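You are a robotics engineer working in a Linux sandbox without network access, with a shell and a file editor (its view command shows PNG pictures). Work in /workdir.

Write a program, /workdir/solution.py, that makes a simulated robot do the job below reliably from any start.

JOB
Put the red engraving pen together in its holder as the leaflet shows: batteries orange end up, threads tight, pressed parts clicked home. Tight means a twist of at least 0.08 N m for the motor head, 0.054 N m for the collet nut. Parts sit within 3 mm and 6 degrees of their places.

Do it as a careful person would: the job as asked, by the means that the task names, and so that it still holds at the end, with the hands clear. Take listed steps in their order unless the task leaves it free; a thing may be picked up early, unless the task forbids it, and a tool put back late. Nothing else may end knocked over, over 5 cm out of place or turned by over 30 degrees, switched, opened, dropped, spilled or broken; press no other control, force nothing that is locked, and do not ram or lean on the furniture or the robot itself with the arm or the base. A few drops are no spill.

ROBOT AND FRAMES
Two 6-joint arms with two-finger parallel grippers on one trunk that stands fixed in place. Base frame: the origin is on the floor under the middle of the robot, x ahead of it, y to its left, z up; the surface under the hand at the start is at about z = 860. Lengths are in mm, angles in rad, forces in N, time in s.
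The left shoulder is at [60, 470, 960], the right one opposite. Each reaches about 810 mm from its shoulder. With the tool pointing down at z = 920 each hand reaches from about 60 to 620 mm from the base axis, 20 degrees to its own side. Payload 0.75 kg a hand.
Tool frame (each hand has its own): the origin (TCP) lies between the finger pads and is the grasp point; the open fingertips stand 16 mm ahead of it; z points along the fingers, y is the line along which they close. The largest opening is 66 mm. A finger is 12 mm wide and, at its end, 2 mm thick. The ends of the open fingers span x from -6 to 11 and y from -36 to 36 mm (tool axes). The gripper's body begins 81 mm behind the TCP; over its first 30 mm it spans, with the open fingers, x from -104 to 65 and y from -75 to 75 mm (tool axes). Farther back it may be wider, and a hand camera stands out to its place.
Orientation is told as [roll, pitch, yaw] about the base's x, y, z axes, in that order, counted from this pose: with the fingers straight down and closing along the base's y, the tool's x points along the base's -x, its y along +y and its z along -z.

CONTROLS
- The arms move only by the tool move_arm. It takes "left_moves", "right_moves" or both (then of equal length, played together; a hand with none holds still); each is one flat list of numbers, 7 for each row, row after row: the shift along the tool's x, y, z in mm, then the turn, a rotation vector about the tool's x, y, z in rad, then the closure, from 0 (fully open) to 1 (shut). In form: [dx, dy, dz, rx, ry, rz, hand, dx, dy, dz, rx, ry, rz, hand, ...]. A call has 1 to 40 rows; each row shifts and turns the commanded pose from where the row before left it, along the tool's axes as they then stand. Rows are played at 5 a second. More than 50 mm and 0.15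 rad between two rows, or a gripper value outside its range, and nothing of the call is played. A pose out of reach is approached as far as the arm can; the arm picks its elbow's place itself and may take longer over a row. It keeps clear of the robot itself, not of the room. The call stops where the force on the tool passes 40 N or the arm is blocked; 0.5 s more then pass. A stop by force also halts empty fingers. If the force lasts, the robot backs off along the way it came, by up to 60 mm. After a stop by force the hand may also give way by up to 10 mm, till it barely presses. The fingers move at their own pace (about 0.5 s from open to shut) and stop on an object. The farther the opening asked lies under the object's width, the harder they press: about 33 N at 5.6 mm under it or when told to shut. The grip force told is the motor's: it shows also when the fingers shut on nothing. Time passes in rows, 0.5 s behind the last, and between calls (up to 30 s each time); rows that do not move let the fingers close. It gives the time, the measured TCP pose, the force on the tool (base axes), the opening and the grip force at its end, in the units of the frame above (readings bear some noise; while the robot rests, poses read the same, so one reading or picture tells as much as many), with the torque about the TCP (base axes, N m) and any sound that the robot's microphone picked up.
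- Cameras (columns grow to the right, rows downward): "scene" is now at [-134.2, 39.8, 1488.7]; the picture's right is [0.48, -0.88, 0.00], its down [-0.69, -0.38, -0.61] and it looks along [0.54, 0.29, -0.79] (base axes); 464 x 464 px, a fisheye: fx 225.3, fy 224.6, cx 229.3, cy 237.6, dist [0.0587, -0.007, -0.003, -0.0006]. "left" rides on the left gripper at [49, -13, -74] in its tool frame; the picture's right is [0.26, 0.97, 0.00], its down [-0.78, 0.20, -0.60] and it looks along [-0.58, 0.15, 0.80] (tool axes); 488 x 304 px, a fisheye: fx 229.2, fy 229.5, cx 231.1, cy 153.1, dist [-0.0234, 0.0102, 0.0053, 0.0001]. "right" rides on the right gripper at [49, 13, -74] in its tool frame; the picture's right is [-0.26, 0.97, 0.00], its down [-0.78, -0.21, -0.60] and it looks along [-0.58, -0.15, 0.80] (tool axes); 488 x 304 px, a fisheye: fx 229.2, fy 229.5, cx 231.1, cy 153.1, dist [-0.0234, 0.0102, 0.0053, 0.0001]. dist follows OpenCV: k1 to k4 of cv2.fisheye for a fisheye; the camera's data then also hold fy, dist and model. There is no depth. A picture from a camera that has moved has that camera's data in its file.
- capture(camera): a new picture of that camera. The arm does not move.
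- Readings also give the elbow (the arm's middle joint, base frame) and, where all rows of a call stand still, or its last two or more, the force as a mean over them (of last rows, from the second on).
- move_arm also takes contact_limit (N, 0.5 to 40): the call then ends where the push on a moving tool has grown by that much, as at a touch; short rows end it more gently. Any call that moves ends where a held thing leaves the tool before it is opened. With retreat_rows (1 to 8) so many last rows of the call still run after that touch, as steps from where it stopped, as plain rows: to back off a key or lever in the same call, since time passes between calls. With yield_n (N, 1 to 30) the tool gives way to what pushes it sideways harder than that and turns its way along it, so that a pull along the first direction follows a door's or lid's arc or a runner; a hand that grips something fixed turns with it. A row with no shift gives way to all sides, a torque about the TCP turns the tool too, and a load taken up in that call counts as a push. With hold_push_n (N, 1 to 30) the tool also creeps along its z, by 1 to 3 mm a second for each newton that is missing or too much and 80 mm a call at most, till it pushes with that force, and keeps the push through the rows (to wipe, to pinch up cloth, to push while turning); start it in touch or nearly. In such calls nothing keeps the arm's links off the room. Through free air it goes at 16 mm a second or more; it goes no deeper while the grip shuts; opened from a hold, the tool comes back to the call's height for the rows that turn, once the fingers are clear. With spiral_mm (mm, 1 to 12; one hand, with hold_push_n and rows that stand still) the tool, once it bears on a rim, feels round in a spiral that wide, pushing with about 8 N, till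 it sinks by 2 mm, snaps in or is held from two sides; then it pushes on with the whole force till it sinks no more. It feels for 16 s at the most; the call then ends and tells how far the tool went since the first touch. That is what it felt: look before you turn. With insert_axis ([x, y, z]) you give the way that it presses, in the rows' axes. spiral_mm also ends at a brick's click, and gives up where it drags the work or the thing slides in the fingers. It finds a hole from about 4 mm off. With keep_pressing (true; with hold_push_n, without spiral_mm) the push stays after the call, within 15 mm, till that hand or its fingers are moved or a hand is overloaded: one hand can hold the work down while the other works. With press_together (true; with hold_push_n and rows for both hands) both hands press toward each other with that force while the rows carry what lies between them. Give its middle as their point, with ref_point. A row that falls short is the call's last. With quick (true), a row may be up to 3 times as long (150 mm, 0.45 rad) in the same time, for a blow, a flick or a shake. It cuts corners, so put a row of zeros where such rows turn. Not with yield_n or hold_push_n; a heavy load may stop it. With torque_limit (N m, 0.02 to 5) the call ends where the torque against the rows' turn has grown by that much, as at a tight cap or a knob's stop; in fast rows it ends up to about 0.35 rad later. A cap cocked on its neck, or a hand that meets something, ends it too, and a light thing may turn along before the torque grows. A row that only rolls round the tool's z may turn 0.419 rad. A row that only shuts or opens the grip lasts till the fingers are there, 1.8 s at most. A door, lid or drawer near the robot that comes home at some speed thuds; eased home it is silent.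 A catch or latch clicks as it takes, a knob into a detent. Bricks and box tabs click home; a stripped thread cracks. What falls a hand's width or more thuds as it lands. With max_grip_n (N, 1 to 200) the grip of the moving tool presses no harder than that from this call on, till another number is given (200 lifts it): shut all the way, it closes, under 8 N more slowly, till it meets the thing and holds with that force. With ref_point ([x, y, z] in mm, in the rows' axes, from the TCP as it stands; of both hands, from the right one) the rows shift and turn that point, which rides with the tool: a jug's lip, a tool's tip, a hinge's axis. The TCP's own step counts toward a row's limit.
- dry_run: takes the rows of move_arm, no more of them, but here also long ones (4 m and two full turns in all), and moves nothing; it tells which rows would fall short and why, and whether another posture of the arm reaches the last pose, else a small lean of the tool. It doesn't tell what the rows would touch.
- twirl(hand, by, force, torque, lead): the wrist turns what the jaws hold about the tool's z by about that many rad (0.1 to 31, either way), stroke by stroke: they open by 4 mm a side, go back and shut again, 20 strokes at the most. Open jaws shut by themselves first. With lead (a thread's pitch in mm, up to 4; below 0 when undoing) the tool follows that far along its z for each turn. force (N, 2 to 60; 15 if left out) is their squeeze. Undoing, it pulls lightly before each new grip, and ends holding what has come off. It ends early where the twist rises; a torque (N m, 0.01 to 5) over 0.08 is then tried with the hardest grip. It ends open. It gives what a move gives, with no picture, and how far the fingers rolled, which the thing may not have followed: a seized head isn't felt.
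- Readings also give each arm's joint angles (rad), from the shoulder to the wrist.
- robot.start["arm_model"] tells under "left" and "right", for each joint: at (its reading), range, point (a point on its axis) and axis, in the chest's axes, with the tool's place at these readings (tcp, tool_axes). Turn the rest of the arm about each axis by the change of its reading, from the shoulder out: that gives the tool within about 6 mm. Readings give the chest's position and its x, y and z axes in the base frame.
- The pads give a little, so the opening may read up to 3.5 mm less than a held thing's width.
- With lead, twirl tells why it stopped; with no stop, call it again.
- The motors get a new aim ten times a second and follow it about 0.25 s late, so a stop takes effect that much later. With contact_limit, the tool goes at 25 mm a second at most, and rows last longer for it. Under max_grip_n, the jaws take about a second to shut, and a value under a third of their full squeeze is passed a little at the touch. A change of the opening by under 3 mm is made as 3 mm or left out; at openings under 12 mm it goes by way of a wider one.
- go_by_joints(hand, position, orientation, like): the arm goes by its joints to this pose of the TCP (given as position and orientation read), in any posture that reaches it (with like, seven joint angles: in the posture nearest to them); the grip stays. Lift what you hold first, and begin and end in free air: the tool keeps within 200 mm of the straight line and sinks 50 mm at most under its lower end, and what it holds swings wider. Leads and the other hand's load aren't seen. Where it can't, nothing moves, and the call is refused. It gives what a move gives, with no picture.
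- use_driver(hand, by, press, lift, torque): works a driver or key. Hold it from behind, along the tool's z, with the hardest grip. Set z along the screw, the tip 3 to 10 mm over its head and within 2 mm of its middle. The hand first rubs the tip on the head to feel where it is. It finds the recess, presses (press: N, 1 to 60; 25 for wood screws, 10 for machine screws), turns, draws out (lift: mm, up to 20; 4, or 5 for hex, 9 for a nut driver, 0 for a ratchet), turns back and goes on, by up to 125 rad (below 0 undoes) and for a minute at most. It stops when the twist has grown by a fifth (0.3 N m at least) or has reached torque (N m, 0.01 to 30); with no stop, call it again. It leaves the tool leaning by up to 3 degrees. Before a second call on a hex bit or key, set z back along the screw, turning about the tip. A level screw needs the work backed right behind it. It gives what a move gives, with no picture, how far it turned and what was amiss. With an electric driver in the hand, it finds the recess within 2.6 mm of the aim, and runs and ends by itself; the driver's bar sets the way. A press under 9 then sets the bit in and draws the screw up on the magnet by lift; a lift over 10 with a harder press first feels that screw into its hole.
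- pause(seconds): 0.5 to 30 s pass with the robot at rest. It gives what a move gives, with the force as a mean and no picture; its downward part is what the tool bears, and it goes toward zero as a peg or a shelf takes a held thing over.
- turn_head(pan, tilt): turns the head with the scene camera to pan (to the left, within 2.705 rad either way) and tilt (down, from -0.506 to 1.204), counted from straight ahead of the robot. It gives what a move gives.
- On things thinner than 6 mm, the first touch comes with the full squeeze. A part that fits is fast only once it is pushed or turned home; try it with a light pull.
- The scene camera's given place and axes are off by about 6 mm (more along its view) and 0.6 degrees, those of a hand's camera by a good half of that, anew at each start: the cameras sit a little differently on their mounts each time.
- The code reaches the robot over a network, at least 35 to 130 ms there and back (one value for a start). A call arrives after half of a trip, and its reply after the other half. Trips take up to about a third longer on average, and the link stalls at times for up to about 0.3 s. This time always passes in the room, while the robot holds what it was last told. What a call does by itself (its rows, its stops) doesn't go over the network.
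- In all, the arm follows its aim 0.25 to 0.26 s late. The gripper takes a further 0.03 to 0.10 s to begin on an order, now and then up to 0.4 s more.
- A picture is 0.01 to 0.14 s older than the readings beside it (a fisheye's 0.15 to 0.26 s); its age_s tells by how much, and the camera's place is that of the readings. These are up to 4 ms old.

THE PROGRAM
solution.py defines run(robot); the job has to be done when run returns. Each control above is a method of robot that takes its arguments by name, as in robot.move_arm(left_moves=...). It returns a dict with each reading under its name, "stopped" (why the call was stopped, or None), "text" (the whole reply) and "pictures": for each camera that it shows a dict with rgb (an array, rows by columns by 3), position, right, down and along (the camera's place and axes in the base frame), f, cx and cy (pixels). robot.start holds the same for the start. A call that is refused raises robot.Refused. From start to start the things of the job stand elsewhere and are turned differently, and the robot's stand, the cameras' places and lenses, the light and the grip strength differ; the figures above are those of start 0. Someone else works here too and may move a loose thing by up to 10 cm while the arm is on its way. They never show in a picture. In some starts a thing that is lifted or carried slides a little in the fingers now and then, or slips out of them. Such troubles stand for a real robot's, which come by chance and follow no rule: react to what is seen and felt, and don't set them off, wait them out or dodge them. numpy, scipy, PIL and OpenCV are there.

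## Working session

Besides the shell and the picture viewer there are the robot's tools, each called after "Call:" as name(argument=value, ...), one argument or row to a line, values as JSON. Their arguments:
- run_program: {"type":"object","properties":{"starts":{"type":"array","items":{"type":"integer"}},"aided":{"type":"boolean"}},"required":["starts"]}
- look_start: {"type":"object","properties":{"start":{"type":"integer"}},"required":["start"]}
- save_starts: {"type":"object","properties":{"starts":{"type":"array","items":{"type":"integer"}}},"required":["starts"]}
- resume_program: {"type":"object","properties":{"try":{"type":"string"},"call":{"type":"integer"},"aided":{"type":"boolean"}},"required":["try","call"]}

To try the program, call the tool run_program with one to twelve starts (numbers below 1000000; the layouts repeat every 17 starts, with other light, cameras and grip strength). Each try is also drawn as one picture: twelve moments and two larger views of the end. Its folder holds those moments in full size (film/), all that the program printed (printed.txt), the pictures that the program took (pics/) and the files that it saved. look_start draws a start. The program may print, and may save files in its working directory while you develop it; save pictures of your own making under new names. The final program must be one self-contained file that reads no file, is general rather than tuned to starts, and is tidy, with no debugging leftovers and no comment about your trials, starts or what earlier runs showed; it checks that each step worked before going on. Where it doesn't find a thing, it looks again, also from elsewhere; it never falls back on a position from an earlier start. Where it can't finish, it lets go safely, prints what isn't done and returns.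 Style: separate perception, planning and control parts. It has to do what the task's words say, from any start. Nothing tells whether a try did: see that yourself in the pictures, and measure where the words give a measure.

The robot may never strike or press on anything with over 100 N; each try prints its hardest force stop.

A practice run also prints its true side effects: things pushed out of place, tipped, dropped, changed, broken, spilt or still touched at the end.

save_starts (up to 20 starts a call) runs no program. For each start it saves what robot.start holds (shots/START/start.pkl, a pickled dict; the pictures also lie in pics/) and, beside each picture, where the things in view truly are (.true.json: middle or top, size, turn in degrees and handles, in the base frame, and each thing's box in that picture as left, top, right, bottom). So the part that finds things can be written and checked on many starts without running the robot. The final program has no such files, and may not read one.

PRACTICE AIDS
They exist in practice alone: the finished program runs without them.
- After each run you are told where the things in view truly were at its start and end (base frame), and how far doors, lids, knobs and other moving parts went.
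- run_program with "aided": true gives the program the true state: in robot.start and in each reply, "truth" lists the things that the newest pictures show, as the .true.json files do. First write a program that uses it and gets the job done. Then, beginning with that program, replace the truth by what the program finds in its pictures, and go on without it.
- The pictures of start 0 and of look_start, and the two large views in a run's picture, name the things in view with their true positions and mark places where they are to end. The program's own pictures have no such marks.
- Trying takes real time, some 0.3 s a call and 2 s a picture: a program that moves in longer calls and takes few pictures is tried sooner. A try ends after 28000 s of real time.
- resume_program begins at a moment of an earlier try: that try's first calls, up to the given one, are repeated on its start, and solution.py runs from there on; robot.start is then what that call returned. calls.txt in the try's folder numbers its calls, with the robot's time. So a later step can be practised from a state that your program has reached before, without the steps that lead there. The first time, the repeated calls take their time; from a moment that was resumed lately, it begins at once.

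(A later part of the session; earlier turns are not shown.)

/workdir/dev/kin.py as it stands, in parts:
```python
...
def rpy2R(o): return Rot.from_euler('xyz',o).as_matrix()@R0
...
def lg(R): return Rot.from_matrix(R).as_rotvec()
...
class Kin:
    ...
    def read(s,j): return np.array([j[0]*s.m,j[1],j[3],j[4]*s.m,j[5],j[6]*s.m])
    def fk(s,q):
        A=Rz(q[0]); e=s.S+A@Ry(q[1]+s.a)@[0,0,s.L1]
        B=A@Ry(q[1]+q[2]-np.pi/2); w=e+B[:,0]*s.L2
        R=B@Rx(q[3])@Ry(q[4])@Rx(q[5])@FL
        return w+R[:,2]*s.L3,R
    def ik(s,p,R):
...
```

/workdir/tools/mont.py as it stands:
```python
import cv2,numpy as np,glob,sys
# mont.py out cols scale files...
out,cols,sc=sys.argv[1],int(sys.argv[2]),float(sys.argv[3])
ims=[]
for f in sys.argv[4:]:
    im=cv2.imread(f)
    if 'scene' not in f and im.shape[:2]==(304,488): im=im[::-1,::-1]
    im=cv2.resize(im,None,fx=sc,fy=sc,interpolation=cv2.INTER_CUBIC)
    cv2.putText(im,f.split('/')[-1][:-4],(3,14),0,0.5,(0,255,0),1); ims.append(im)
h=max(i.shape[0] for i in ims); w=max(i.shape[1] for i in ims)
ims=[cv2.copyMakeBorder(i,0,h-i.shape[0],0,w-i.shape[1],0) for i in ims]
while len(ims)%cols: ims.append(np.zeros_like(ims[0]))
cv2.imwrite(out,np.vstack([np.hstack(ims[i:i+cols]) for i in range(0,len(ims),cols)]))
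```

```bash
cd /workdir; cat > tools/jan.py <<'E'
import sys; sys.path.insert(0,'dev')
from kin import *
import pickle
np.set_printoptions(precision=1,suppress=True,linewidth=200,formatter={'float':lambda x:'%6.1f'%x})
L=pickle.load(open('runs/004_start13/log.pkl','rb'))
side=sys.argv[1]; k=Kin(side); q0=None
for i,(n,kw,d,note) in enumerate(L[:int(sys.argv[3])]):
    if i<int(sys.argv[2]) or 'right_position' not in d: 
        if n=='capture' and side=='right' and i>=int(sys.argv[2]):
            c=d['pictures']['right']; print('   cam in tool',R.T@(c['position']-p), list(d.keys())[:5] if i<10 else '')
        continue
    p=np.array(d[side+'_position']); R=rpy2R(d[side+'_orientation'])
    qc=k.ik(*note[side]); q=k.read(d[side+'_joint angles']); qi=k.ik(p,R)
    if q0 is None: q0=qc; print(q0*57.3)
    if n=='capture':
        c=d['pictures'].get(side)
        if c: 
            Rc=np.array([c['right'],c['down'],c['along']]).T
            if 'M' not in globals(): M=R.T@Rc
            print('   cam in tool',R.T@(c['position']-p),lg(R.T@Rc@M.T)*1000)
        continue
    print(i,n[:4],'c',(qc-q0)*1e3,'q',(qi-q0)*1e3,'e',(qi-qc)*1e3)
E
python3 tools/jan.py right 6 150
```

```text
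[  49.9  -14.1  116.4    0.4   32.7   -0.3]
6 move c [   0.0    0.0    0.0    0.0    0.0    0.0] q [   2.5    9.0   -0.2   -6.9    0.1    4.9] e [   2.5    9.0   -0.2   -6.9    0.1    4.9]
7 move c [   1.5    1.5   -1.5    1.5    1.5    1.5] q [   2.3    8.8    0.1   -6.6    0.1    4.5] e [   0.8    7.3    1.6   -8.1   -1.4    3.0]
   cam in tool [  48.2   13.7  -74.5] ['stopped', 'text', 'taken', 'pictures']
9 move c [   3.0    3.0   -3.0    3.0    3.0    3.0] q [   3.6    8.7   -0.2    2.8    0.3    4.7] e [   0.6    5.7    2.8   -0.2   -2.7    1.7]
10 move c [   4.5    4.5   -4.5    4.5    4.5    4.5] q [   2.8    8.7   -0.5    8.7    0.7    0.5] e [  -1.7    4.2    4.0    4.2   -3.8   -4.0]
   cam in tool [  48.3   13.4  -74.4] 
12 move c [   6.0    6.0   -6.0    6.0    6.0    6.0] q [   1.1    8.7   -0.4   13.1    7.6   -3.5] e [  -4.9    2.7    5.6    7.1    1.6   -9.5]
13 move c [   7.5    7.5   -7.5    7.5    7.5    7.5] q [   5.4    8.5   -1.2    5.1    8.5    7.7] e [  -2.1    1.0    6.3   -2.4    1.0    0.2]
   cam in tool [  48.4   13.6  -74.4] 
15 move c [   9.0    9.0   -9.0    9.0    9.0    9.0] q [   5.4    7.6    0.2    5.1    5.9    7.7] e [  -3.6   -1.4    9.2   -3.9   -3.1   -1.3]
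16 move c [  10.5   10.5  -10.5   10.5   10.5   10.5] q [   9.7    8.1   -4.2   -1.1   13.8   17.5] e [  -0.8   -2.4    6.3  -11.6    3.3    7.0]
   cam in tool [  47.9   13.5  -74.6] 
18 move c [  12.0   12.0  -12.0   12.0   12.0   12.0] q [  13.7    8.7   -5.8   -6.1   14.8   24.6] e [   1.7   -3.3    6.2  -18.1    2.8   12.6]
19 move c [  13.5   13.5  -13.5   13.5   13.5   13.5] q [  13.0    8.8   -6.3    5.9   16.9   21.3] e [  -0.5   -4.7    7.2   -7.6    3.4    7.8]
   cam in tool [  48.1   13.7  -74.8] 
21 move c [  15.0   15.0  -15.0   15.0   15.0   15.0] q [  12.9    9.1   -7.3    5.9   17.6   21.3] e [  -2.1   -5.9    7.7   -9.1    2.6    6.3]
22 move c [  16.5   16.5  -16.5   16.5   16.5   16.5] q [  17.4   10.2   -8.3   -0.3   17.5   31.1] e [   0.9   -6.3    8.2  -16.8    1.0   14.6]
   cam in tool [  48.2   13.5  -74.4] 
24 move c [  18.0   18.0  -18.0   18.0   18.0   18.0] q [  16.7   10.7   -8.0    9.1   17.3   29.4] e [  -1.3   -7.3   10.0   -8.9   -0.7   11.4]
25 move c [  19.5   19.5  -19.5   19.5   19.5   19.5] q [  19.4   10.6   -8.5    7.5   17.8   34.8] e [  -0.1   -8.9   11.0  -12.0   -1.7   15.3]
   cam in tool [  48.2   13.8  -74.7] 
27 move c [  18.0   18.0  -18.0   18.0   18.0   18.0] q [  20.4   10.6   -8.9    6.2   18.1   36.5] e [   2.4   -7.4    9.1  -11.8    0.1   18.5]
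28 move c [  16.5   16.5  -16.5   16.5   16.5   16.5] q [  19.9   10.8   -9.6   11.8   19.1   19.3] e [   3.4   -5.7    6.9   -4.7    2.6    2.8]
   cam in tool [  48.1   13.8  -74.5] 
30 move c [  15.0   15.0  -15.0   15.0   15.0   15.0] q [  17.6   10.9  -10.0   17.0   19.5   11.9] e [   2.6   -4.1    5.0    2.0    4.5   -3.1]
31 move c [  13.5   13.5  -13.5   13.5   13.5   13.5] q [  14.0   11.7  -11.5   19.1   20.2    9.0] e [   0.5   -1.8    2.0    5.6    6.7   -4.5]
   cam in tool [  48.4   13.5  -74.6] 
33 move c [  12.0   12.0  -12.0   12.0   12.0   12.0] q [  13.0   12.0  -11.9    4.6   20.4   21.0] e [   1.0   -0.0    0.1   -7.4    8.4    9.0]
34 move c [  10.5   10.5  -10.5   10.5   10.5   10.5] q [  14.0   12.0  -12.3    3.4   20.7   22.8] e [   3.5    1.5   -1.8   -7.1   10.2   12.3]
   cam in tool [  48.3   13.2  -74.5] 
36 move c [   9.0    9.0   -9.0    9.0    9.0    9.0] q [  14.1   11.5  -12.0   -3.2   14.1   24.5] e [   5.1    2.5   -3.0  -12.2    5.1   15.5]
37 move c [   7.5    7.5   -7.5    7.5    7.5    7.5] q [  14.1   11.6  -11.8   -3.2   13.8   24.5] e [   6.6    4.1   -4.3  -10.7    6.3   17.0]
   cam in tool [  48.4   13.5  -74.5] 
39 move c [   6.0    6.0   -6.0    6.0    6.0    6.0] q [  10.6   11.4  -11.6    4.9   13.8   13.1] e [   4.6    5.4   -5.6   -1.1    7.8    7.1]
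40 move c [   4.5    4.5   -4.5    4.5    4.5    4.5] q [   8.8   11.3   -8.8    5.0    6.2    8.8] e [   4.3    6.8   -4.3    0.5    1.7    4.3]
   cam in tool [  48.5   13.9  -74.5] 
42 move c [   3.0    3.0   -3.0    3.0    3.0    3.0] q [   4.5   11.2   -6.9    6.3    6.5    3.9] e [   1.5    8.2   -3.9    3.3    3.5    0.9]
43 move c [   1.5    1.5   -1.5    1.5    1.5    1.5] q [   3.0   10.7   -5.8    7.2    5.9    0.6] e [   1.5    9.2   -4.3    5.7    4.4   -0.9]
   cam in tool [  48.2   13.4  -74.5] 
45 move c [   0.0    0.0    0.0    0.0    0.0   -0.0] q [   0.8   10.5   -5.3    6.5    5.7   -2.5] e [   0.8   10.5   -5.3    6.5    5.7   -2.5]
46 move c [  -1.5   -1.5    1.5   -1.5   -1.5   -1.5] q [  -1.2    9.4   -3.2    7.7    4.8   -9.3] e [   0.3   10.9   -4.7    9.2    6.3   -7.8]
   cam in tool [  47.9   13.3  -74.0] 
48 move c [  -3.0   -3.0    3.0   -3.0   -3.0   -3.0] q [  -0.6    8.4   -2.3  -10.4    2.8    7.8] e [   2.4   11.4   -5.3   -7.4    5.8   10.8]
49 move c [  -4.5   -4.5    4.5   -4.5   -4.5   -4.5] q [  -1.7    7.9   -1.9   -6.3    2.8    0.0] e [   2.8   12.4   -6.4   -1.8    7.3    4.5]
   cam in tool [  48.3   13.5  -74.4] 
51 move c [  -6.0   -6.0    6.0   -6.0   -6.0   -6.0] q [  -4.2    6.3   -2.0   -6.7    4.6   -1.4] e [   1.8   12.3   -8.0   -0.7   10.6    4.6]
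52 move c [  -7.5   -7.5    7.5   -7.5   -7.5   -7.5] q [  -5.0    4.7   -0.9   -6.0    3.0   -5.5] e [   2.5   12.2   -8.4    1.5   10.5    2.0]
   cam in tool [  48.2   13.4  -74.2] 
54 move c [  -9.0   -9.0    9.0   -9.0   -9.0   -9.0] q [  -6.4    3.8    0.2   -8.8    3.7   -7.7] e [   2.6   12.8   -8.8    0.2   12.7    1.3]
55 move c [ -10.5  -10.5   10.5  -10.5  -10.5  -10.5] q [  -8.9    1.0    4.8  -12.2   -2.2   -7.9] e [   1.6   11.5   -5.7   -1.7    8.3    2.6]
   cam in tool [  48.0   13.3  -74.8] 
57 move c [ -12.0  -12.0   12.0  -12.0  -12.0  -12.0] q [  -8.5   -1.7    8.8  -23.0   -8.4    5.1] e [   3.5   10.3   -3.2  -11.0    3.6   17.1]
58 move c [ -13.5  -13.5   13.5  -13.5  -13.5  -13.5] q [  -9.0   -2.5    9.6  -21.0   -6.6   -2.6] e [   4.5   11.0   -3.9   -7.5    6.9   10.9]
   cam in tool [  48.3   13.5  -74.6] 
60 move c [ -15.0  -15.0   15.0  -15.0  -15.0  -15.0] q [ -12.2   -4.4   10.9  -16.0   -9.0  -10.4] e [   2.8   10.6   -4.1   -1.0    6.0    4.6]
61 move c [ -16.5  -16.5   16.5  -16.5  -16.5  -16.5] q [ -12.1   -5.5   11.0  -20.7   -8.1  -10.0] e [   4.4   11.0   -5.5   -4.2    8.4    6.5]
   cam in tool [  48.2   13.3  -74.5] 
63 move c [ -18.0  -18.0   18.0  -18.0  -18.0  -18.0] q [ -14.9   -5.4   10.1  -16.2   -6.4  -17.3] e [   3.1   12.6   -7.9    1.8   11.6    0.7]
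64 move c [ -19.5  -19.5   19.5  -19.5  -19.5  -19.5] q [ -17.7   -8.8   14.0  -14.5  -11.0  -23.3] e [   1.8   10.7   -5.5    5.0    8.5   -3.8]
   cam in tool [  48.3   13.4  -74.7] 
66 move c [ -21.0  -21.0   21.0  -21.0  -21.0  -21.0] q [ -19.3  -10.4   16.4  -31.9  -17.0   -8.0] e [   1.7   10.6   -4.6  -10.9    4.0   13.0]
67 move c [ -22.5  -22.5   22.5  -22.5  -22.5  -22.5] q [ -19.8  -10.4   16.2  -27.2  -15.9  -14.5] e [   2.7   12.1   -6.3   -4.7    6.6    8.0]
   cam in tool [  48.4   13.6  -74.4] 
69 move c [ -21.0  -21.0   21.0  -21.0  -21.0  -21.0] q [ -19.5  -10.8   16.2  -28.6  -14.5  -14.6] e [   1.5   10.2   -4.8   -7.6    6.5    6.4]
70 move c [ -19.5  -19.5   19.5  -19.5  -19.5  -19.5] q [ -20.9  -11.3   19.1  -20.0  -19.0  -21.3] e [  -1.4    8.2   -0.4   -0.5    0.5   -1.8]
   cam in tool [  48.1   13.8  -74.7] 
72 move c [ -18.0  -18.0   18.0  -18.0  -18.0  -18.0] q [ -19.6  -11.3   19.2  -26.3  -18.9  -13.7] e [  -1.6    6.7    1.2   -8.3   -0.9    4.3]
73 move c [ -16.5  -16.5   16.5  -16.5  -16.5  -16.5] q [ -16.6  -11.3   18.5  -30.5  -18.2   -8.0] e [  -0.1    5.2    2.0  -14.0   -1.7    8.5]
   cam in tool [  48.3   13.8  -74.6] 
75 move c [ -15.0  -15.0   15.0  -15.0  -15.0  -15.0] q [ -15.6  -12.0   19.1  -23.7  -14.6   -2.7] e [  -0.6    3.0    4.1   -8.7    0.4   12.3]
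76 move c [ -13.5  -13.5   13.5  -13.5  -13.5  -13.5] q [ -16.5  -12.0   18.8  -18.6  -14.3   -7.6] e [  -3.0    1.5    5.3   -5.1   -0.8    5.9]
   cam in tool [  48.1   13.8  -74.4] 
78 move c [ -12.0  -12.0   12.0  -12.0  -12.0  -12.0] q [ -16.5  -12.1   18.5  -18.6  -13.9   -7.6] e [  -4.5   -0.1    6.5   -6.6   -1.9    4.4]
79 move c [ -10.5  -10.5   10.5  -10.5  -10.5  -10.5] q [ -11.9  -11.9   17.7  -14.3  -11.2  -11.6] e [  -1.4   -1.4    7.2   -3.8   -0.7   -1.1]
   cam in tool [  48.1   13.0  -74.6] 
81 move c [  -9.0   -9.0    9.0   -9.0   -9.0   -9.0] q [ -13.2  -11.7   17.1   -8.9  -10.8  -17.1] e [  -4.2   -2.7    8.1    0.1   -1.8   -8.1]
82 move c [  -7.5   -7.5    7.5   -7.5   -7.5   -7.5] q [ -14.5  -11.4   13.1    0.6   -2.9  -18.4] e [  -7.0   -3.9    5.6    8.1    4.6  -10.9]
   cam in tool [  48.2   13.9  -74.4] 
84 move c [  -6.0   -6.0    6.0   -6.0   -6.0   -6.0] q [  -9.6   -9.9   12.8   -5.3   -3.2   -9.2] e [  -3.6   -3.9    6.8    0.7    2.8   -3.2]
85 move c [  -4.5   -4.5    4.5   -4.5   -4.5   -4.5] q [  -9.6  -10.5   13.7   -4.7   -5.4   -9.0] e [  -5.1   -6.0    9.2   -0.2   -0.9   -4.5]
   cam in tool [  48.2   13.6  -74.6] 
87 move c [  -3.0   -3.0    3.0   -3.0   -3.0   -3.0] q [  -4.3   -7.9   11.0  -13.9   -3.2    4.6] e [  -1.3   -4.9    8.0  -10.9   -0.2    7.6]
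88 move c [  -1.5   -1.5    1.5   -1.5   -1.5   -1.5] q [  -1.5   -7.3   10.8  -17.5   -3.6    9.6] e [  -0.0   -5.8    9.3  -16.0   -2.1   11.1]
   cam in tool [  48.2   13.5  -74.5] 
90 move c [  38.5   38.5  -38.5   38.5   38.5   38.5] q [  38.8   28.3  -22.9   26.3   33.5   44.1] e [   0.3  -10.2   15.6  -12.2   -5.0    5.6]
   cam in tool [  48.3   13.3  -74.1] 
92 paus c [  38.5   38.5  -38.5   38.5   38.5   38.5] q [  39.5   28.5  -23.5   25.3   31.9   45.3] e [   1.0  -10.0   15.0  -13.2   -6.6    6.8]
93 move c [  -1.5   -1.5    1.5   -1.5   -1.5   -1.5] q [   2.5    8.9   -6.2   -6.0   11.2    7.7] e [   4.0   10.4   -7.7   -4.5   12.7    9.2]
   cam in tool [  48.6   13.5  -74.5] 
95 paus c [  -1.5   -1.5    1.5   -1.5   -1.5   -1.5] q [   1.5    7.7   -2.9   -3.8    8.1    1.7] e [   3.0    9.2   -4.4   -2.3    9.6    3.2]
96 move c [ -41.5  -41.5   41.5  -41.5  -41.5  -41.5] q [ -39.0  -32.9   36.4  -40.4  -33.0  -33.4] e [   2.5    8.6   -5.1    1.1    8.5    8.1]
   cam in tool [  48.9   13.5  -74.3] 
98 paus c [ -41.5  -41.5   41.5  -41.5  -41.5  -41.5] q [ -38.1  -34.3   39.5  -47.4  -33.9  -28.9] e [   3.4    7.2   -2.0   -5.9    7.6   12.6]
99 move c [  -1.5   -1.5    1.5   -1.5   -1.5   -1.5] q [  -6.9   -9.8   11.2   -3.1   -2.5   -6.3] e [  -5.4   -8.3    9.7   -1.6   -1.0   -4.8]
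   cam in tool [  48.2   13.6  -74.6] 
101 paus c [  -1.5   -1.5    1.5   -1.5   -1.5   -1.5] q [  -6.9   -8.4    7.4   -0.4    2.9   -5.1] e [  -5.4   -6.9    5.9    1.1    4.4   -3.6]
102 move c [  38.5   38.5  -38.5   38.5   38.5   38.5] q [  35.7   32.1  -29.2   28.7   38.1   40.9] e [  -2.8   -6.4    9.3   -9.8   -0.4    2.4]
   cam in tool [  48.1   13.6  -74.4] 
104 paus c [  38.5   38.5  -38.5   38.5   38.5   38.5] q [  35.9   32.5  -31.0   28.4   39.5   41.2] e [  -2.6   -6.0    7.5  -10.1    1.0    2.7]
105 move c [  -1.5   -1.5    1.5   -1.5   -1.5   -1.5] q [   6.0   10.6   -3.7   -9.6    4.0    9.7] e [   7.5   12.1   -5.2   -8.1    5.5   11.2]
   cam in tool [  48.4   13.3  -74.5] 
107 paus c [  -1.5   -1.5    1.5   -1.5   -1.5   -1.5] q [   4.8    9.4   -3.9   -9.3    5.4    9.3] e [   6.3   10.9   -5.4   -7.8    6.9   10.8]
108 move c [ -41.5  -41.5   41.5  -41.5  -41.5  -41.5] q [ -42.7  -30.2   36.9  -32.4  -34.8  -49.2] e [  -1.2   11.3   -4.6    9.1    6.7   -7.7]
   cam in tool [  48.0   13.5  -74.7] 
110 paus c [ -41.5  -41.5   41.5  -41.5  -41.5  -41.5] q [ -43.1  -31.0   36.9  -42.7  -34.5  -42.0] e [  -1.6   10.5   -4.6   -1.2    7.0   -0.5]
111 move c [  -1.5   -1.5    1.5   -1.5   -1.5   -1.5] q [  -5.7  -10.5   15.3   -8.5   -5.9    1.2] e [  -4.2   -9.0   13.8   -7.0   -4.4    2.7]
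   cam in tool [  47.8   13.3  -74.6] 
113 paus c [  -1.5   -1.5    1.5   -1.5   -1.5   -1.5] q [  -5.5  -10.0   13.8   -8.8   -4.9    1.6] e [  -4.0   -8.5   12.3   -7.3   -3.4    3.1]
114 move c [  38.5   38.5  -38.5   38.5   38.5   38.5] q [  35.3   32.0  -27.3   28.5   34.1   44.1] e [  -3.2   -6.5   11.2  -10.0   -4.4    5.6]
   cam in tool [  48.1   13.6  -74.5] 
116 paus c [  38.5   38.5  -38.5   38.5   38.5   38.5] q [  36.0   32.1  -28.0   26.4   33.6   47.0] e [  -2.5   -6.4   10.5  -12.1   -4.9    8.5]
117 move c [  -1.5   -1.5    1.5   -1.5   -1.5   -1.5] q [  -2.1   11.5   -5.2   -3.1    4.6    2.7] e [  -0.6   13.0   -6.7   -1.6    6.1    4.2]
   cam in tool [  48.2   13.5  -74.5] 
119 paus c [  -1.5   -1.5    1.5   -1.5   -1.5   -1.5] q [  -1.7   10.2   -3.7  -11.5    4.3    9.4] e [  -0.2   11.7   -5.2  -10.0    5.8   10.9]
120 move c [ -41.5  -41.5   41.5  -41.5  -41.5  -41.5] q [ -37.4  -29.2   33.6  -54.5  -30.5  -25.4] e [   4.1   12.3   -7.9  -13.0   11.0   16.1]
   cam in tool [  48.4   13.2  -74.6] 
122 paus c [ -41.5  -41.5   41.5  -41.5  -41.5  -41.5] q [ -40.3  -29.7   34.3  -42.9  -31.0  -40.1] e [   1.2   11.8   -7.2   -1.4   10.5    1.4]
123 move c [  -1.5   -1.5    1.5   -1.5   -1.5   -1.5] q [  -2.0   -7.1   10.3  -14.6   -1.3    9.6] e [  -0.5   -5.6    8.8  -13.1    0.2   11.1]
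   cam in tool [  48.0   13.6  -74.2] 
125 paus c [  -1.5   -1.5    1.5   -1.5   -1.5   -1.5] q [  -1.1   -6.4    8.6  -17.2   -0.3   13.1] e [   0.4   -4.9    7.1  -15.7    1.2   14.6]
126 move c [  10.5   10.5  -10.5   10.5   10.5   10.5] q [   7.7    6.2   -2.2    4.1    9.8    8.1] e [  -2.8   -4.3    8.3   -6.4   -0.7   -2.4]
127 paus c [  10.5   10.5  -10.5   10.5   10.5   10.5] q [   8.2    6.5   -3.2    3.5   10.4    8.9] e [  -2.3   -4.0    7.3   -7.0   -0.1   -1.6]
128 move c [  -1.5   -1.5    1.5   -1.5   -1.5   -1.5] q [   0.9    7.2   -3.1    2.3    6.9   -1.8] e [   2.4    8.7   -4.6    3.8    8.4   -0.3]
129 paus c [  -1.5   -1.5    1.5   -1.5   -1.5   -1.5] q [   1.2    6.6   -2.6    0.1    6.9    0.2] e [   2.7    8.1   -4.1    1.6    8.4    1.7]
130 move c [ -13.5  -13.5   13.5  -13.5  -13.5  -13.5] q [ -10.7   -2.8    8.6  -17.2   -5.1   -5.0] e [   2.8   10.7   -4.9   -3.7    8.4    8.5]
131 paus c [ -13.5  -13.5   13.5  -13.5  -13.5  -13.5] q [ -11.7   -3.1    8.8  -13.7   -5.2  -10.7] e [   1.8   10.4   -4.7   -0.2    8.3    2.8]
132 move c [  -1.5   -1.5    1.5   -1.5   -1.5   -1.5] q [  -5.2   -3.2    7.9   -5.5    0.2   -1.0] e [  -3.7   -1.7    6.4   -4.0    1.7    0.5]
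133 paus c [  -1.5   -1.5    1.5   -1.5   -1.5   -1.5] q [  -4.5   -3.0    6.3   -7.3    1.5    2.4] e [  -3.0   -1.5    4.8   -5.8    3.0    3.9]
134 move c [  -1.5   -1.5    1.5   -1.5   -1.5   -1.5] q [  -4.3   -1.9    4.6   -7.5    2.2    2.7] e [  -2.8   -0.4    3.1   -6.0    3.7    4.2]
135 move c [  99.5  361.3 -382.1  -71.0  284.1  132.1] q [  98.5  355.9 -373.1  -73.9  283.4  134.7] e [  -1.0   -5.4    9.0   -2.8   -0.7    2.6]
136 move c [  99.5  420.7 -244.1  -86.1   87.2  152.6] q [  97.8  418.0 -259.1  -88.2  101.8  153.4] e [  -1.7   -2.7  -15.0   -2.2   14.6    0.8]
137 move c [ 101.5  431.4 -220.7  -91.4   53.4  160.3] q [  98.5  429.5 -234.0  -97.8   66.0  165.2] e [  -3.0   -1.9  -13.4   -6.3   12.5    4.9]
138 move c [ 104.0  435.1 -212.4  -95.0   41.6  166.0] q [  98.8  431.9 -222.2  -99.8   51.7  167.9] e [  -5.2   -3.2   -9.8   -4.8   10.1    1.9]
   cam in tool [  48.3   13.5  -74.8] 
140 move c [  99.5  361.3 -382.1  -71.0  284.1  132.1] q [ 101.5  380.2 -375.9  -81.7  284.8  146.0] e [   2.0   18.9    6.2  -10.6    0.7   14.0]
141 move c [ 325.7  359.9 -271.0 -788.3  280.2 1259.4] q [ 324.5  354.7 -277.7 -781.6  278.7 1251.5] e [  -1.2   -5.1   -6.7    6.6   -1.5   -7.9]
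142 move c [ 325.7  449.4 -146.4 -953.1  140.4 1490.6] q [ 323.9  444.0 -157.7 -944.8  150.9 1480.6] e [  -1.8   -5.4  -11.3    8.3   10.5  -10.0]
143 move c [ 328.1  465.5 -129.1 -985.7  123.0 1534.9] q [ 322.4  460.5 -137.3 -979.8  128.5 1525.7] e [  -5.7   -5.0   -8.2    6.0    5.6   -9.2]
144 move c [ 331.4  471.7 -124.0 -997.2  119.0 1552.0] q [ 326.9  466.6 -132.8 -992.0  127.5 1544.5] e [  -4.5   -5.1   -8.8    5.1    8.5   -7.4]
   cam in tool [  48.5   13.6  -74.6] 
146 move c [ 325.7  359.9 -271.0 -788.3  280.2 1259.4] q [ 327.5  377.7 -262.0 -793.4  280.8 1264.6] e [   1.8   17.8    8.9   -5.1    0.6    5.2]
147 move c [  18.5  567.3 -740.4  124.1  729.1 -522.3] q [  22.2  561.4 -730.3  117.6  723.5 -512.5] e [   3.7   -6.0   10.0   -6.5   -5.6    9.9]
148 move c [  18.5  595.6 -584.0  133.5  546.2 -549.0] q [  21.2  591.3 -593.6  126.5  556.4 -538.5] e [   2.7   -4.4   -9.6   -7.0   10.3   10.5]
149 move c [  18.3  603.2 -561.1  135.8  516.1 -554.1] q [  21.2  600.3 -572.7  127.1  525.9 -544.3] e [   3.0   -2.9  -11.6   -8.7    9.9    9.8]
```

```bash
cd /workdir; cat > tools/jan.py <<'E'
import sys; sys.path.insert(0,'dev')
from kin import *
import pickle
np.set_printoptions(precision=1,suppress=True,linewidth=200,formatter={'float':lambda x:'%5.1f'%x})
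L=pickle.load(open('runs/004_start13/log.pkl','rb'))
side=sys.argv[1]; k=Kin(side); q0=None
d=L[0][2]; m=d['arm_model'][side]; p,R=k.fk(k.read(m['at'])); c=d['pictures'][side]
Rc=np.array([c['right'],c['down'],c['along']]).T; M=R.T@Rc; t=R.T@(c['position']-p); print(t,M)
for i,(n,kw,d,note) in enumerate(L[:int(sys.argv[3])]):
    if i<int(sys.argv[2]): continue
    if n=='capture':
        c=d['pictures'].get(side)
        if c: 
            Rc=np.array([c['right'],c['down'],c['along']]).T; Rt=Rc@M.T; pt=c['position']-Rt@t
            print('        cam q',(k.ik(pt,Rt)-q0)*1e3, 'dp',pt-p)
        continue
    p=np.array(d[side+'_position']); R=rpy2R(d[side+'_orientation'])
    qc=k.ik(*note[side]); q=k.read(d[side+'_joint angles']); qi=k.ik(p,R)
    if q0 is None: q0=qc; print(q0*57.3)
    print(i,'c %5.1f'%((qc-q0)[0]*1e3),'q',(q-q0)*1e3,'fk-p',k.fk(q)[0]-p,lg(k.fk(q)[1]@R.T)*1e3)
E
python3 tools/jan.py right 6 64
```

```text
[ 49.1  13.4 -74.4] [[ -0.3  -0.8  -0.6]
 [  1.0  -0.2  -0.2]
 [ -0.0  -0.6   0.8]]
[ 49.9 -14.1 116.4   0.4  32.7  -0.3]
6 c   0.0 q [  2.9   9.4  -0.0  -6.9   0.9   3.9] fk-p [ -0.2   0.0  -0.4] [ -1.5   0.4   1.1]
7 c   1.5 q [  2.9   8.4  -0.0  -6.9   0.9   3.9] fk-p [ -0.3   0.0   0.1] [ -0.8  -0.3   1.1]
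        cam q [  3.3  10.8  -4.6  -7.1   4.1   4.4] dp [  0.1   0.7   0.6]
9 c   3.0 q [  2.9   8.4  -0.0   5.1   0.9   0.9] fk-p [ -0.1  -0.1  -0.0] [ -0.6  -0.0   1.5]
10 c   4.5 q [  2.9   8.4  -0.0   9.1   0.9   0.9] fk-p [ -0.2  -0.0  -0.1] [  0.1   0.8  -0.2]
        cam q [  2.6  10.4  -4.2   9.5   3.3  -1.2] dp [  0.4   0.4   0.5]
12 c   6.0 q [  2.9   8.4  -0.0   9.1   7.9   0.9] fk-p [ -0.4   0.1  -0.1] [ -0.9  -0.3  -0.5]
13 c   7.5 q [  5.9   8.4  -0.0   3.1   7.9   7.9] fk-p [ -0.1  -0.1  -0.4] [ -1.6  -1.1   0.8]
        cam q [  5.9   9.9  -4.1   5.3  10.1   7.5] dp [  0.2   0.5   0.4]
15 c   9.0 q [  5.9   8.4  -0.0   3.1   7.9   7.9] fk-p [ -0.1  -0.1  -0.5] [ -3.1   0.3   0.8]
16 c  10.5 q [  9.9   8.4  -6.0  -1.9  14.9  17.9] fk-p [  0.2   0.2   0.5] [  0.0  -0.6   0.1]
        cam q [  9.7  10.2  -9.5   0.0  17.9  16.6] dp [  0.4   0.6   0.9]
18 c  12.0 q [ 12.9   8.4  -6.0  -6.9  14.9  22.9] fk-p [  0.3  -0.3   0.2] [ -0.9  -1.7   0.6]
19 c  13.5 q [ 12.9   8.4  -6.0   2.1  16.9  22.9] fk-p [  0.3  -0.3   0.0] [ -1.5  -2.0  -0.4]
        cam q [ 14.3   9.8 -10.7   2.9  20.6  23.9] dp [  0.1   0.5   0.9]
21 c  15.0 q [ 12.9   8.4  -7.0   2.1  16.9  22.9] fk-p [  0.3  -0.3   0.3] [ -0.8  -2.7  -0.4]
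22 c  16.5 q [ 16.9  11.4  -9.0   0.1  16.9  28.9] fk-p [  0.3   0.2  -0.1] [ -0.6  -0.9   1.0]
        cam q [ 17.2  12.3 -12.6   1.9  20.5  28.5] dp [  0.3   0.6   0.6]
24 c  18.0 q [ 16.9  11.4  -9.0   9.1  20.9  29.9] fk-p [ -0.2  -0.1  -0.4] [ -2.3   2.4  -0.2]
25 c  19.5 q [ 19.9  11.4  -9.0   9.1  20.9  33.9] fk-p [ -0.5   0.1  -0.6] [ -2.0   3.0   0.9]
        cam q [ 20.0  12.3 -13.4   9.4  22.5  33.3] dp [ -0.1   0.7   0.7]
27 c  18.0 q [ 19.9  11.4  -9.0   9.1  20.9  33.9] fk-p [ -0.3  -0.1  -0.7] [ -2.0   3.0   0.9]
28 c  16.5 q [ 19.9  11.4 -11.0  12.1  20.9  17.9] fk-p [  0.0   0.1   0.1] [ -1.2   0.2   1.0]
        cam q [ 20.7  12.8 -14.0  13.2  22.2  18.3] dp [  0.0   0.8   0.7]
30 c  15.0 q [ 17.9  11.4 -11.0  16.1  20.9  14.9] fk-p [  0.0   0.1   0.0] [  0.0   1.6  -1.7]
31 c  13.5 q [ 12.9  11.4 -11.0  21.1  20.9   5.9] fk-p [  0.0  -0.3  -0.2] [ -0.7   0.5   0.7]
        cam q [ 13.6  12.9 -14.8  22.1  22.9   5.5] dp [  0.1   0.4   0.6]
33 c  12.0 q [ 12.9  11.4 -11.0   2.1  20.9  22.9] fk-p [  0.0  -0.5  -0.2] [ -1.4  -0.3  -0.9]
34 c  10.5 q [ 12.9  11.4 -13.0   3.1  20.9  21.9] fk-p [  0.4  -0.3   0.5] [  0.4  -1.4  -0.4]
        cam q [ 13.1  13.4 -15.6   5.0  23.0  20.3] dp [  0.5   0.3   0.6]
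36 c   9.0 q [ 12.9  11.4 -11.0  -1.9  13.9  21.9] fk-p [  0.1  -0.4  -0.3] [ -0.8   0.0   0.4]
37 c   7.5 q [ 12.9  11.4 -11.0  -1.9  13.9  21.9] fk-p [  0.1  -0.4  -0.2] [ -0.8   0.0   0.4]
        cam q [ 14.0  13.0 -15.0  -1.6  16.2  22.5] dp [  0.2   0.4   0.5]
39 c   6.0 q [ 10.9  11.4 -11.0   2.1  13.9  14.9] fk-p [  0.0  -0.2  -0.2] [ -1.4  -0.7  -0.4]
40 c   4.5 q [  9.9  11.4  -9.0   3.1   6.9  10.9] fk-p [ -0.2   0.1  -0.0] [ -0.6   0.1  -0.0]
        cam q [ 10.4  12.7 -12.1   3.1   9.1  11.7] dp [ -0.1   0.6   0.4]
42 c   3.0 q [  3.9  11.4  -6.0   7.1   6.9   2.9] fk-p [ -0.0  -0.3  -0.5] [ -1.0   1.0  -0.1]
43 c   1.5 q [  2.9   9.4  -6.0   7.1   6.9  -1.1] fk-p [ -0.1  -0.2   0.5] [ -0.4  -1.3   1.2]
        cam q [  2.9  12.3  -9.9   7.6   9.2  -0.3] dp [  0.3   0.4   0.6]
45 c   0.0 q [  0.9   9.4  -4.0   9.1   4.9  -6.1] fk-p [ -0.4   0.0   0.0] [  0.5  -0.4   2.1]
46 c  -1.5 q [ -1.1   9.4  -4.0   7.1   4.9 -10.1] fk-p [  0.1   0.1   0.3] [ -0.2  -1.3   0.9]
        cam q [ -1.8  12.7  -8.4   8.9   6.7 -10.6] dp [  0.8   0.8   0.5]
48 c  -3.0 q [ -1.1   8.4  -4.0  -8.9   4.9   3.9] fk-p [  0.0   0.0   0.4] [ -1.1  -0.7   2.0]
49 c  -4.5 q [ -1.1   8.4  -2.0  -8.9   4.9   0.9] fk-p [ -0.1  -0.2  -0.4] [ -3.1   0.1   0.5]
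        cam q [ -1.3  10.0  -6.0  -7.3   6.1   0.6] dp [  0.4   0.5   0.4]
51 c  -6.0 q [ -4.1   6.4  -2.0  -3.9   4.9  -6.1] fk-p [ -0.3   0.2  -0.1] [ -0.6  -0.1   2.8]
52 c  -7.5 q [ -4.1   4.4  -2.0  -6.9   4.9  -6.1] fk-p [ -0.3   0.1   0.4] [ -1.2  -0.7   1.6]
        cam q [ -4.8   7.4  -5.4  -6.7   6.0  -5.6] dp [  0.5   0.6   0.4]
54 c  -9.0 q [ -6.1   4.4  -0.0  -6.9   4.9 -11.1] fk-p [ -0.3   0.2  -0.3] [ -1.5   0.6   2.3]
55 c -10.5 q [ -8.1   1.4   5.0 -13.9  -2.1  -8.1] fk-p [ -0.1   0.1  -0.2] [ -1.6  -0.9   1.3]
        cam q [ -8.8   1.1   1.5 -14.8  -0.7  -4.9] dp [  0.5   0.2   1.2]
57 c -12.0 q [ -8.1  -2.6   8.0 -22.9  -7.1   3.9] fk-p [ -0.2   0.0   0.5] [ -0.2  -0.8   1.2]
58 c -13.5 q [-10.1  -2.6  10.0 -22.9  -7.1  -1.1] fk-p [  0.5  -0.4  -0.0] [ -0.2  -0.7  -1.7]
        cam q [ -8.5  -1.5   6.5 -21.6  -4.8  -2.2] dp [  0.2   0.5   0.7]
60 c -15.0 q [-11.1  -4.6  10.0 -18.9  -7.1  -8.1] fk-p [ -0.2   0.0   0.2] [ -1.3  -0.3   0.0]
61 c -16.5 q [-13.1  -5.6  10.0 -18.9  -7.1 -13.1] fk-p [  0.2  -0.1   0.3] [ -0.3  -0.3   0.8]
        cam q [-13.1  -3.7   6.7 -16.4  -5.0 -15.1] dp [  0.4   0.5   0.6]
63 c -18.0 q [-15.1  -5.6  10.0 -16.9  -7.1 -17.1] fk-p [  0.2  -0.0   0.2] [  0.4  -1.1  -0.1]
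```

```bash
cd /workdir; ls runs/004_start13/pics/*right.png | wc -l;  python3 tools/mont.py tmp/a.png 4 1 $(ls runs/004_start13/pics/*right.png | tail -n 22 | head -14) $(ls runs/004_start13/pics/*right.png | tail -n 8 | sed -n '3p;7p');  python3 tools/mont.py tmp/b.png 4 1 $(ls runs/004_start13/pics/*left.png | tail -n 17 | head -9) $(ls runs/004_start13/pics/*left.png | tail -n 8 | sed -n '3p;5p;7p')
```

```text
63
```

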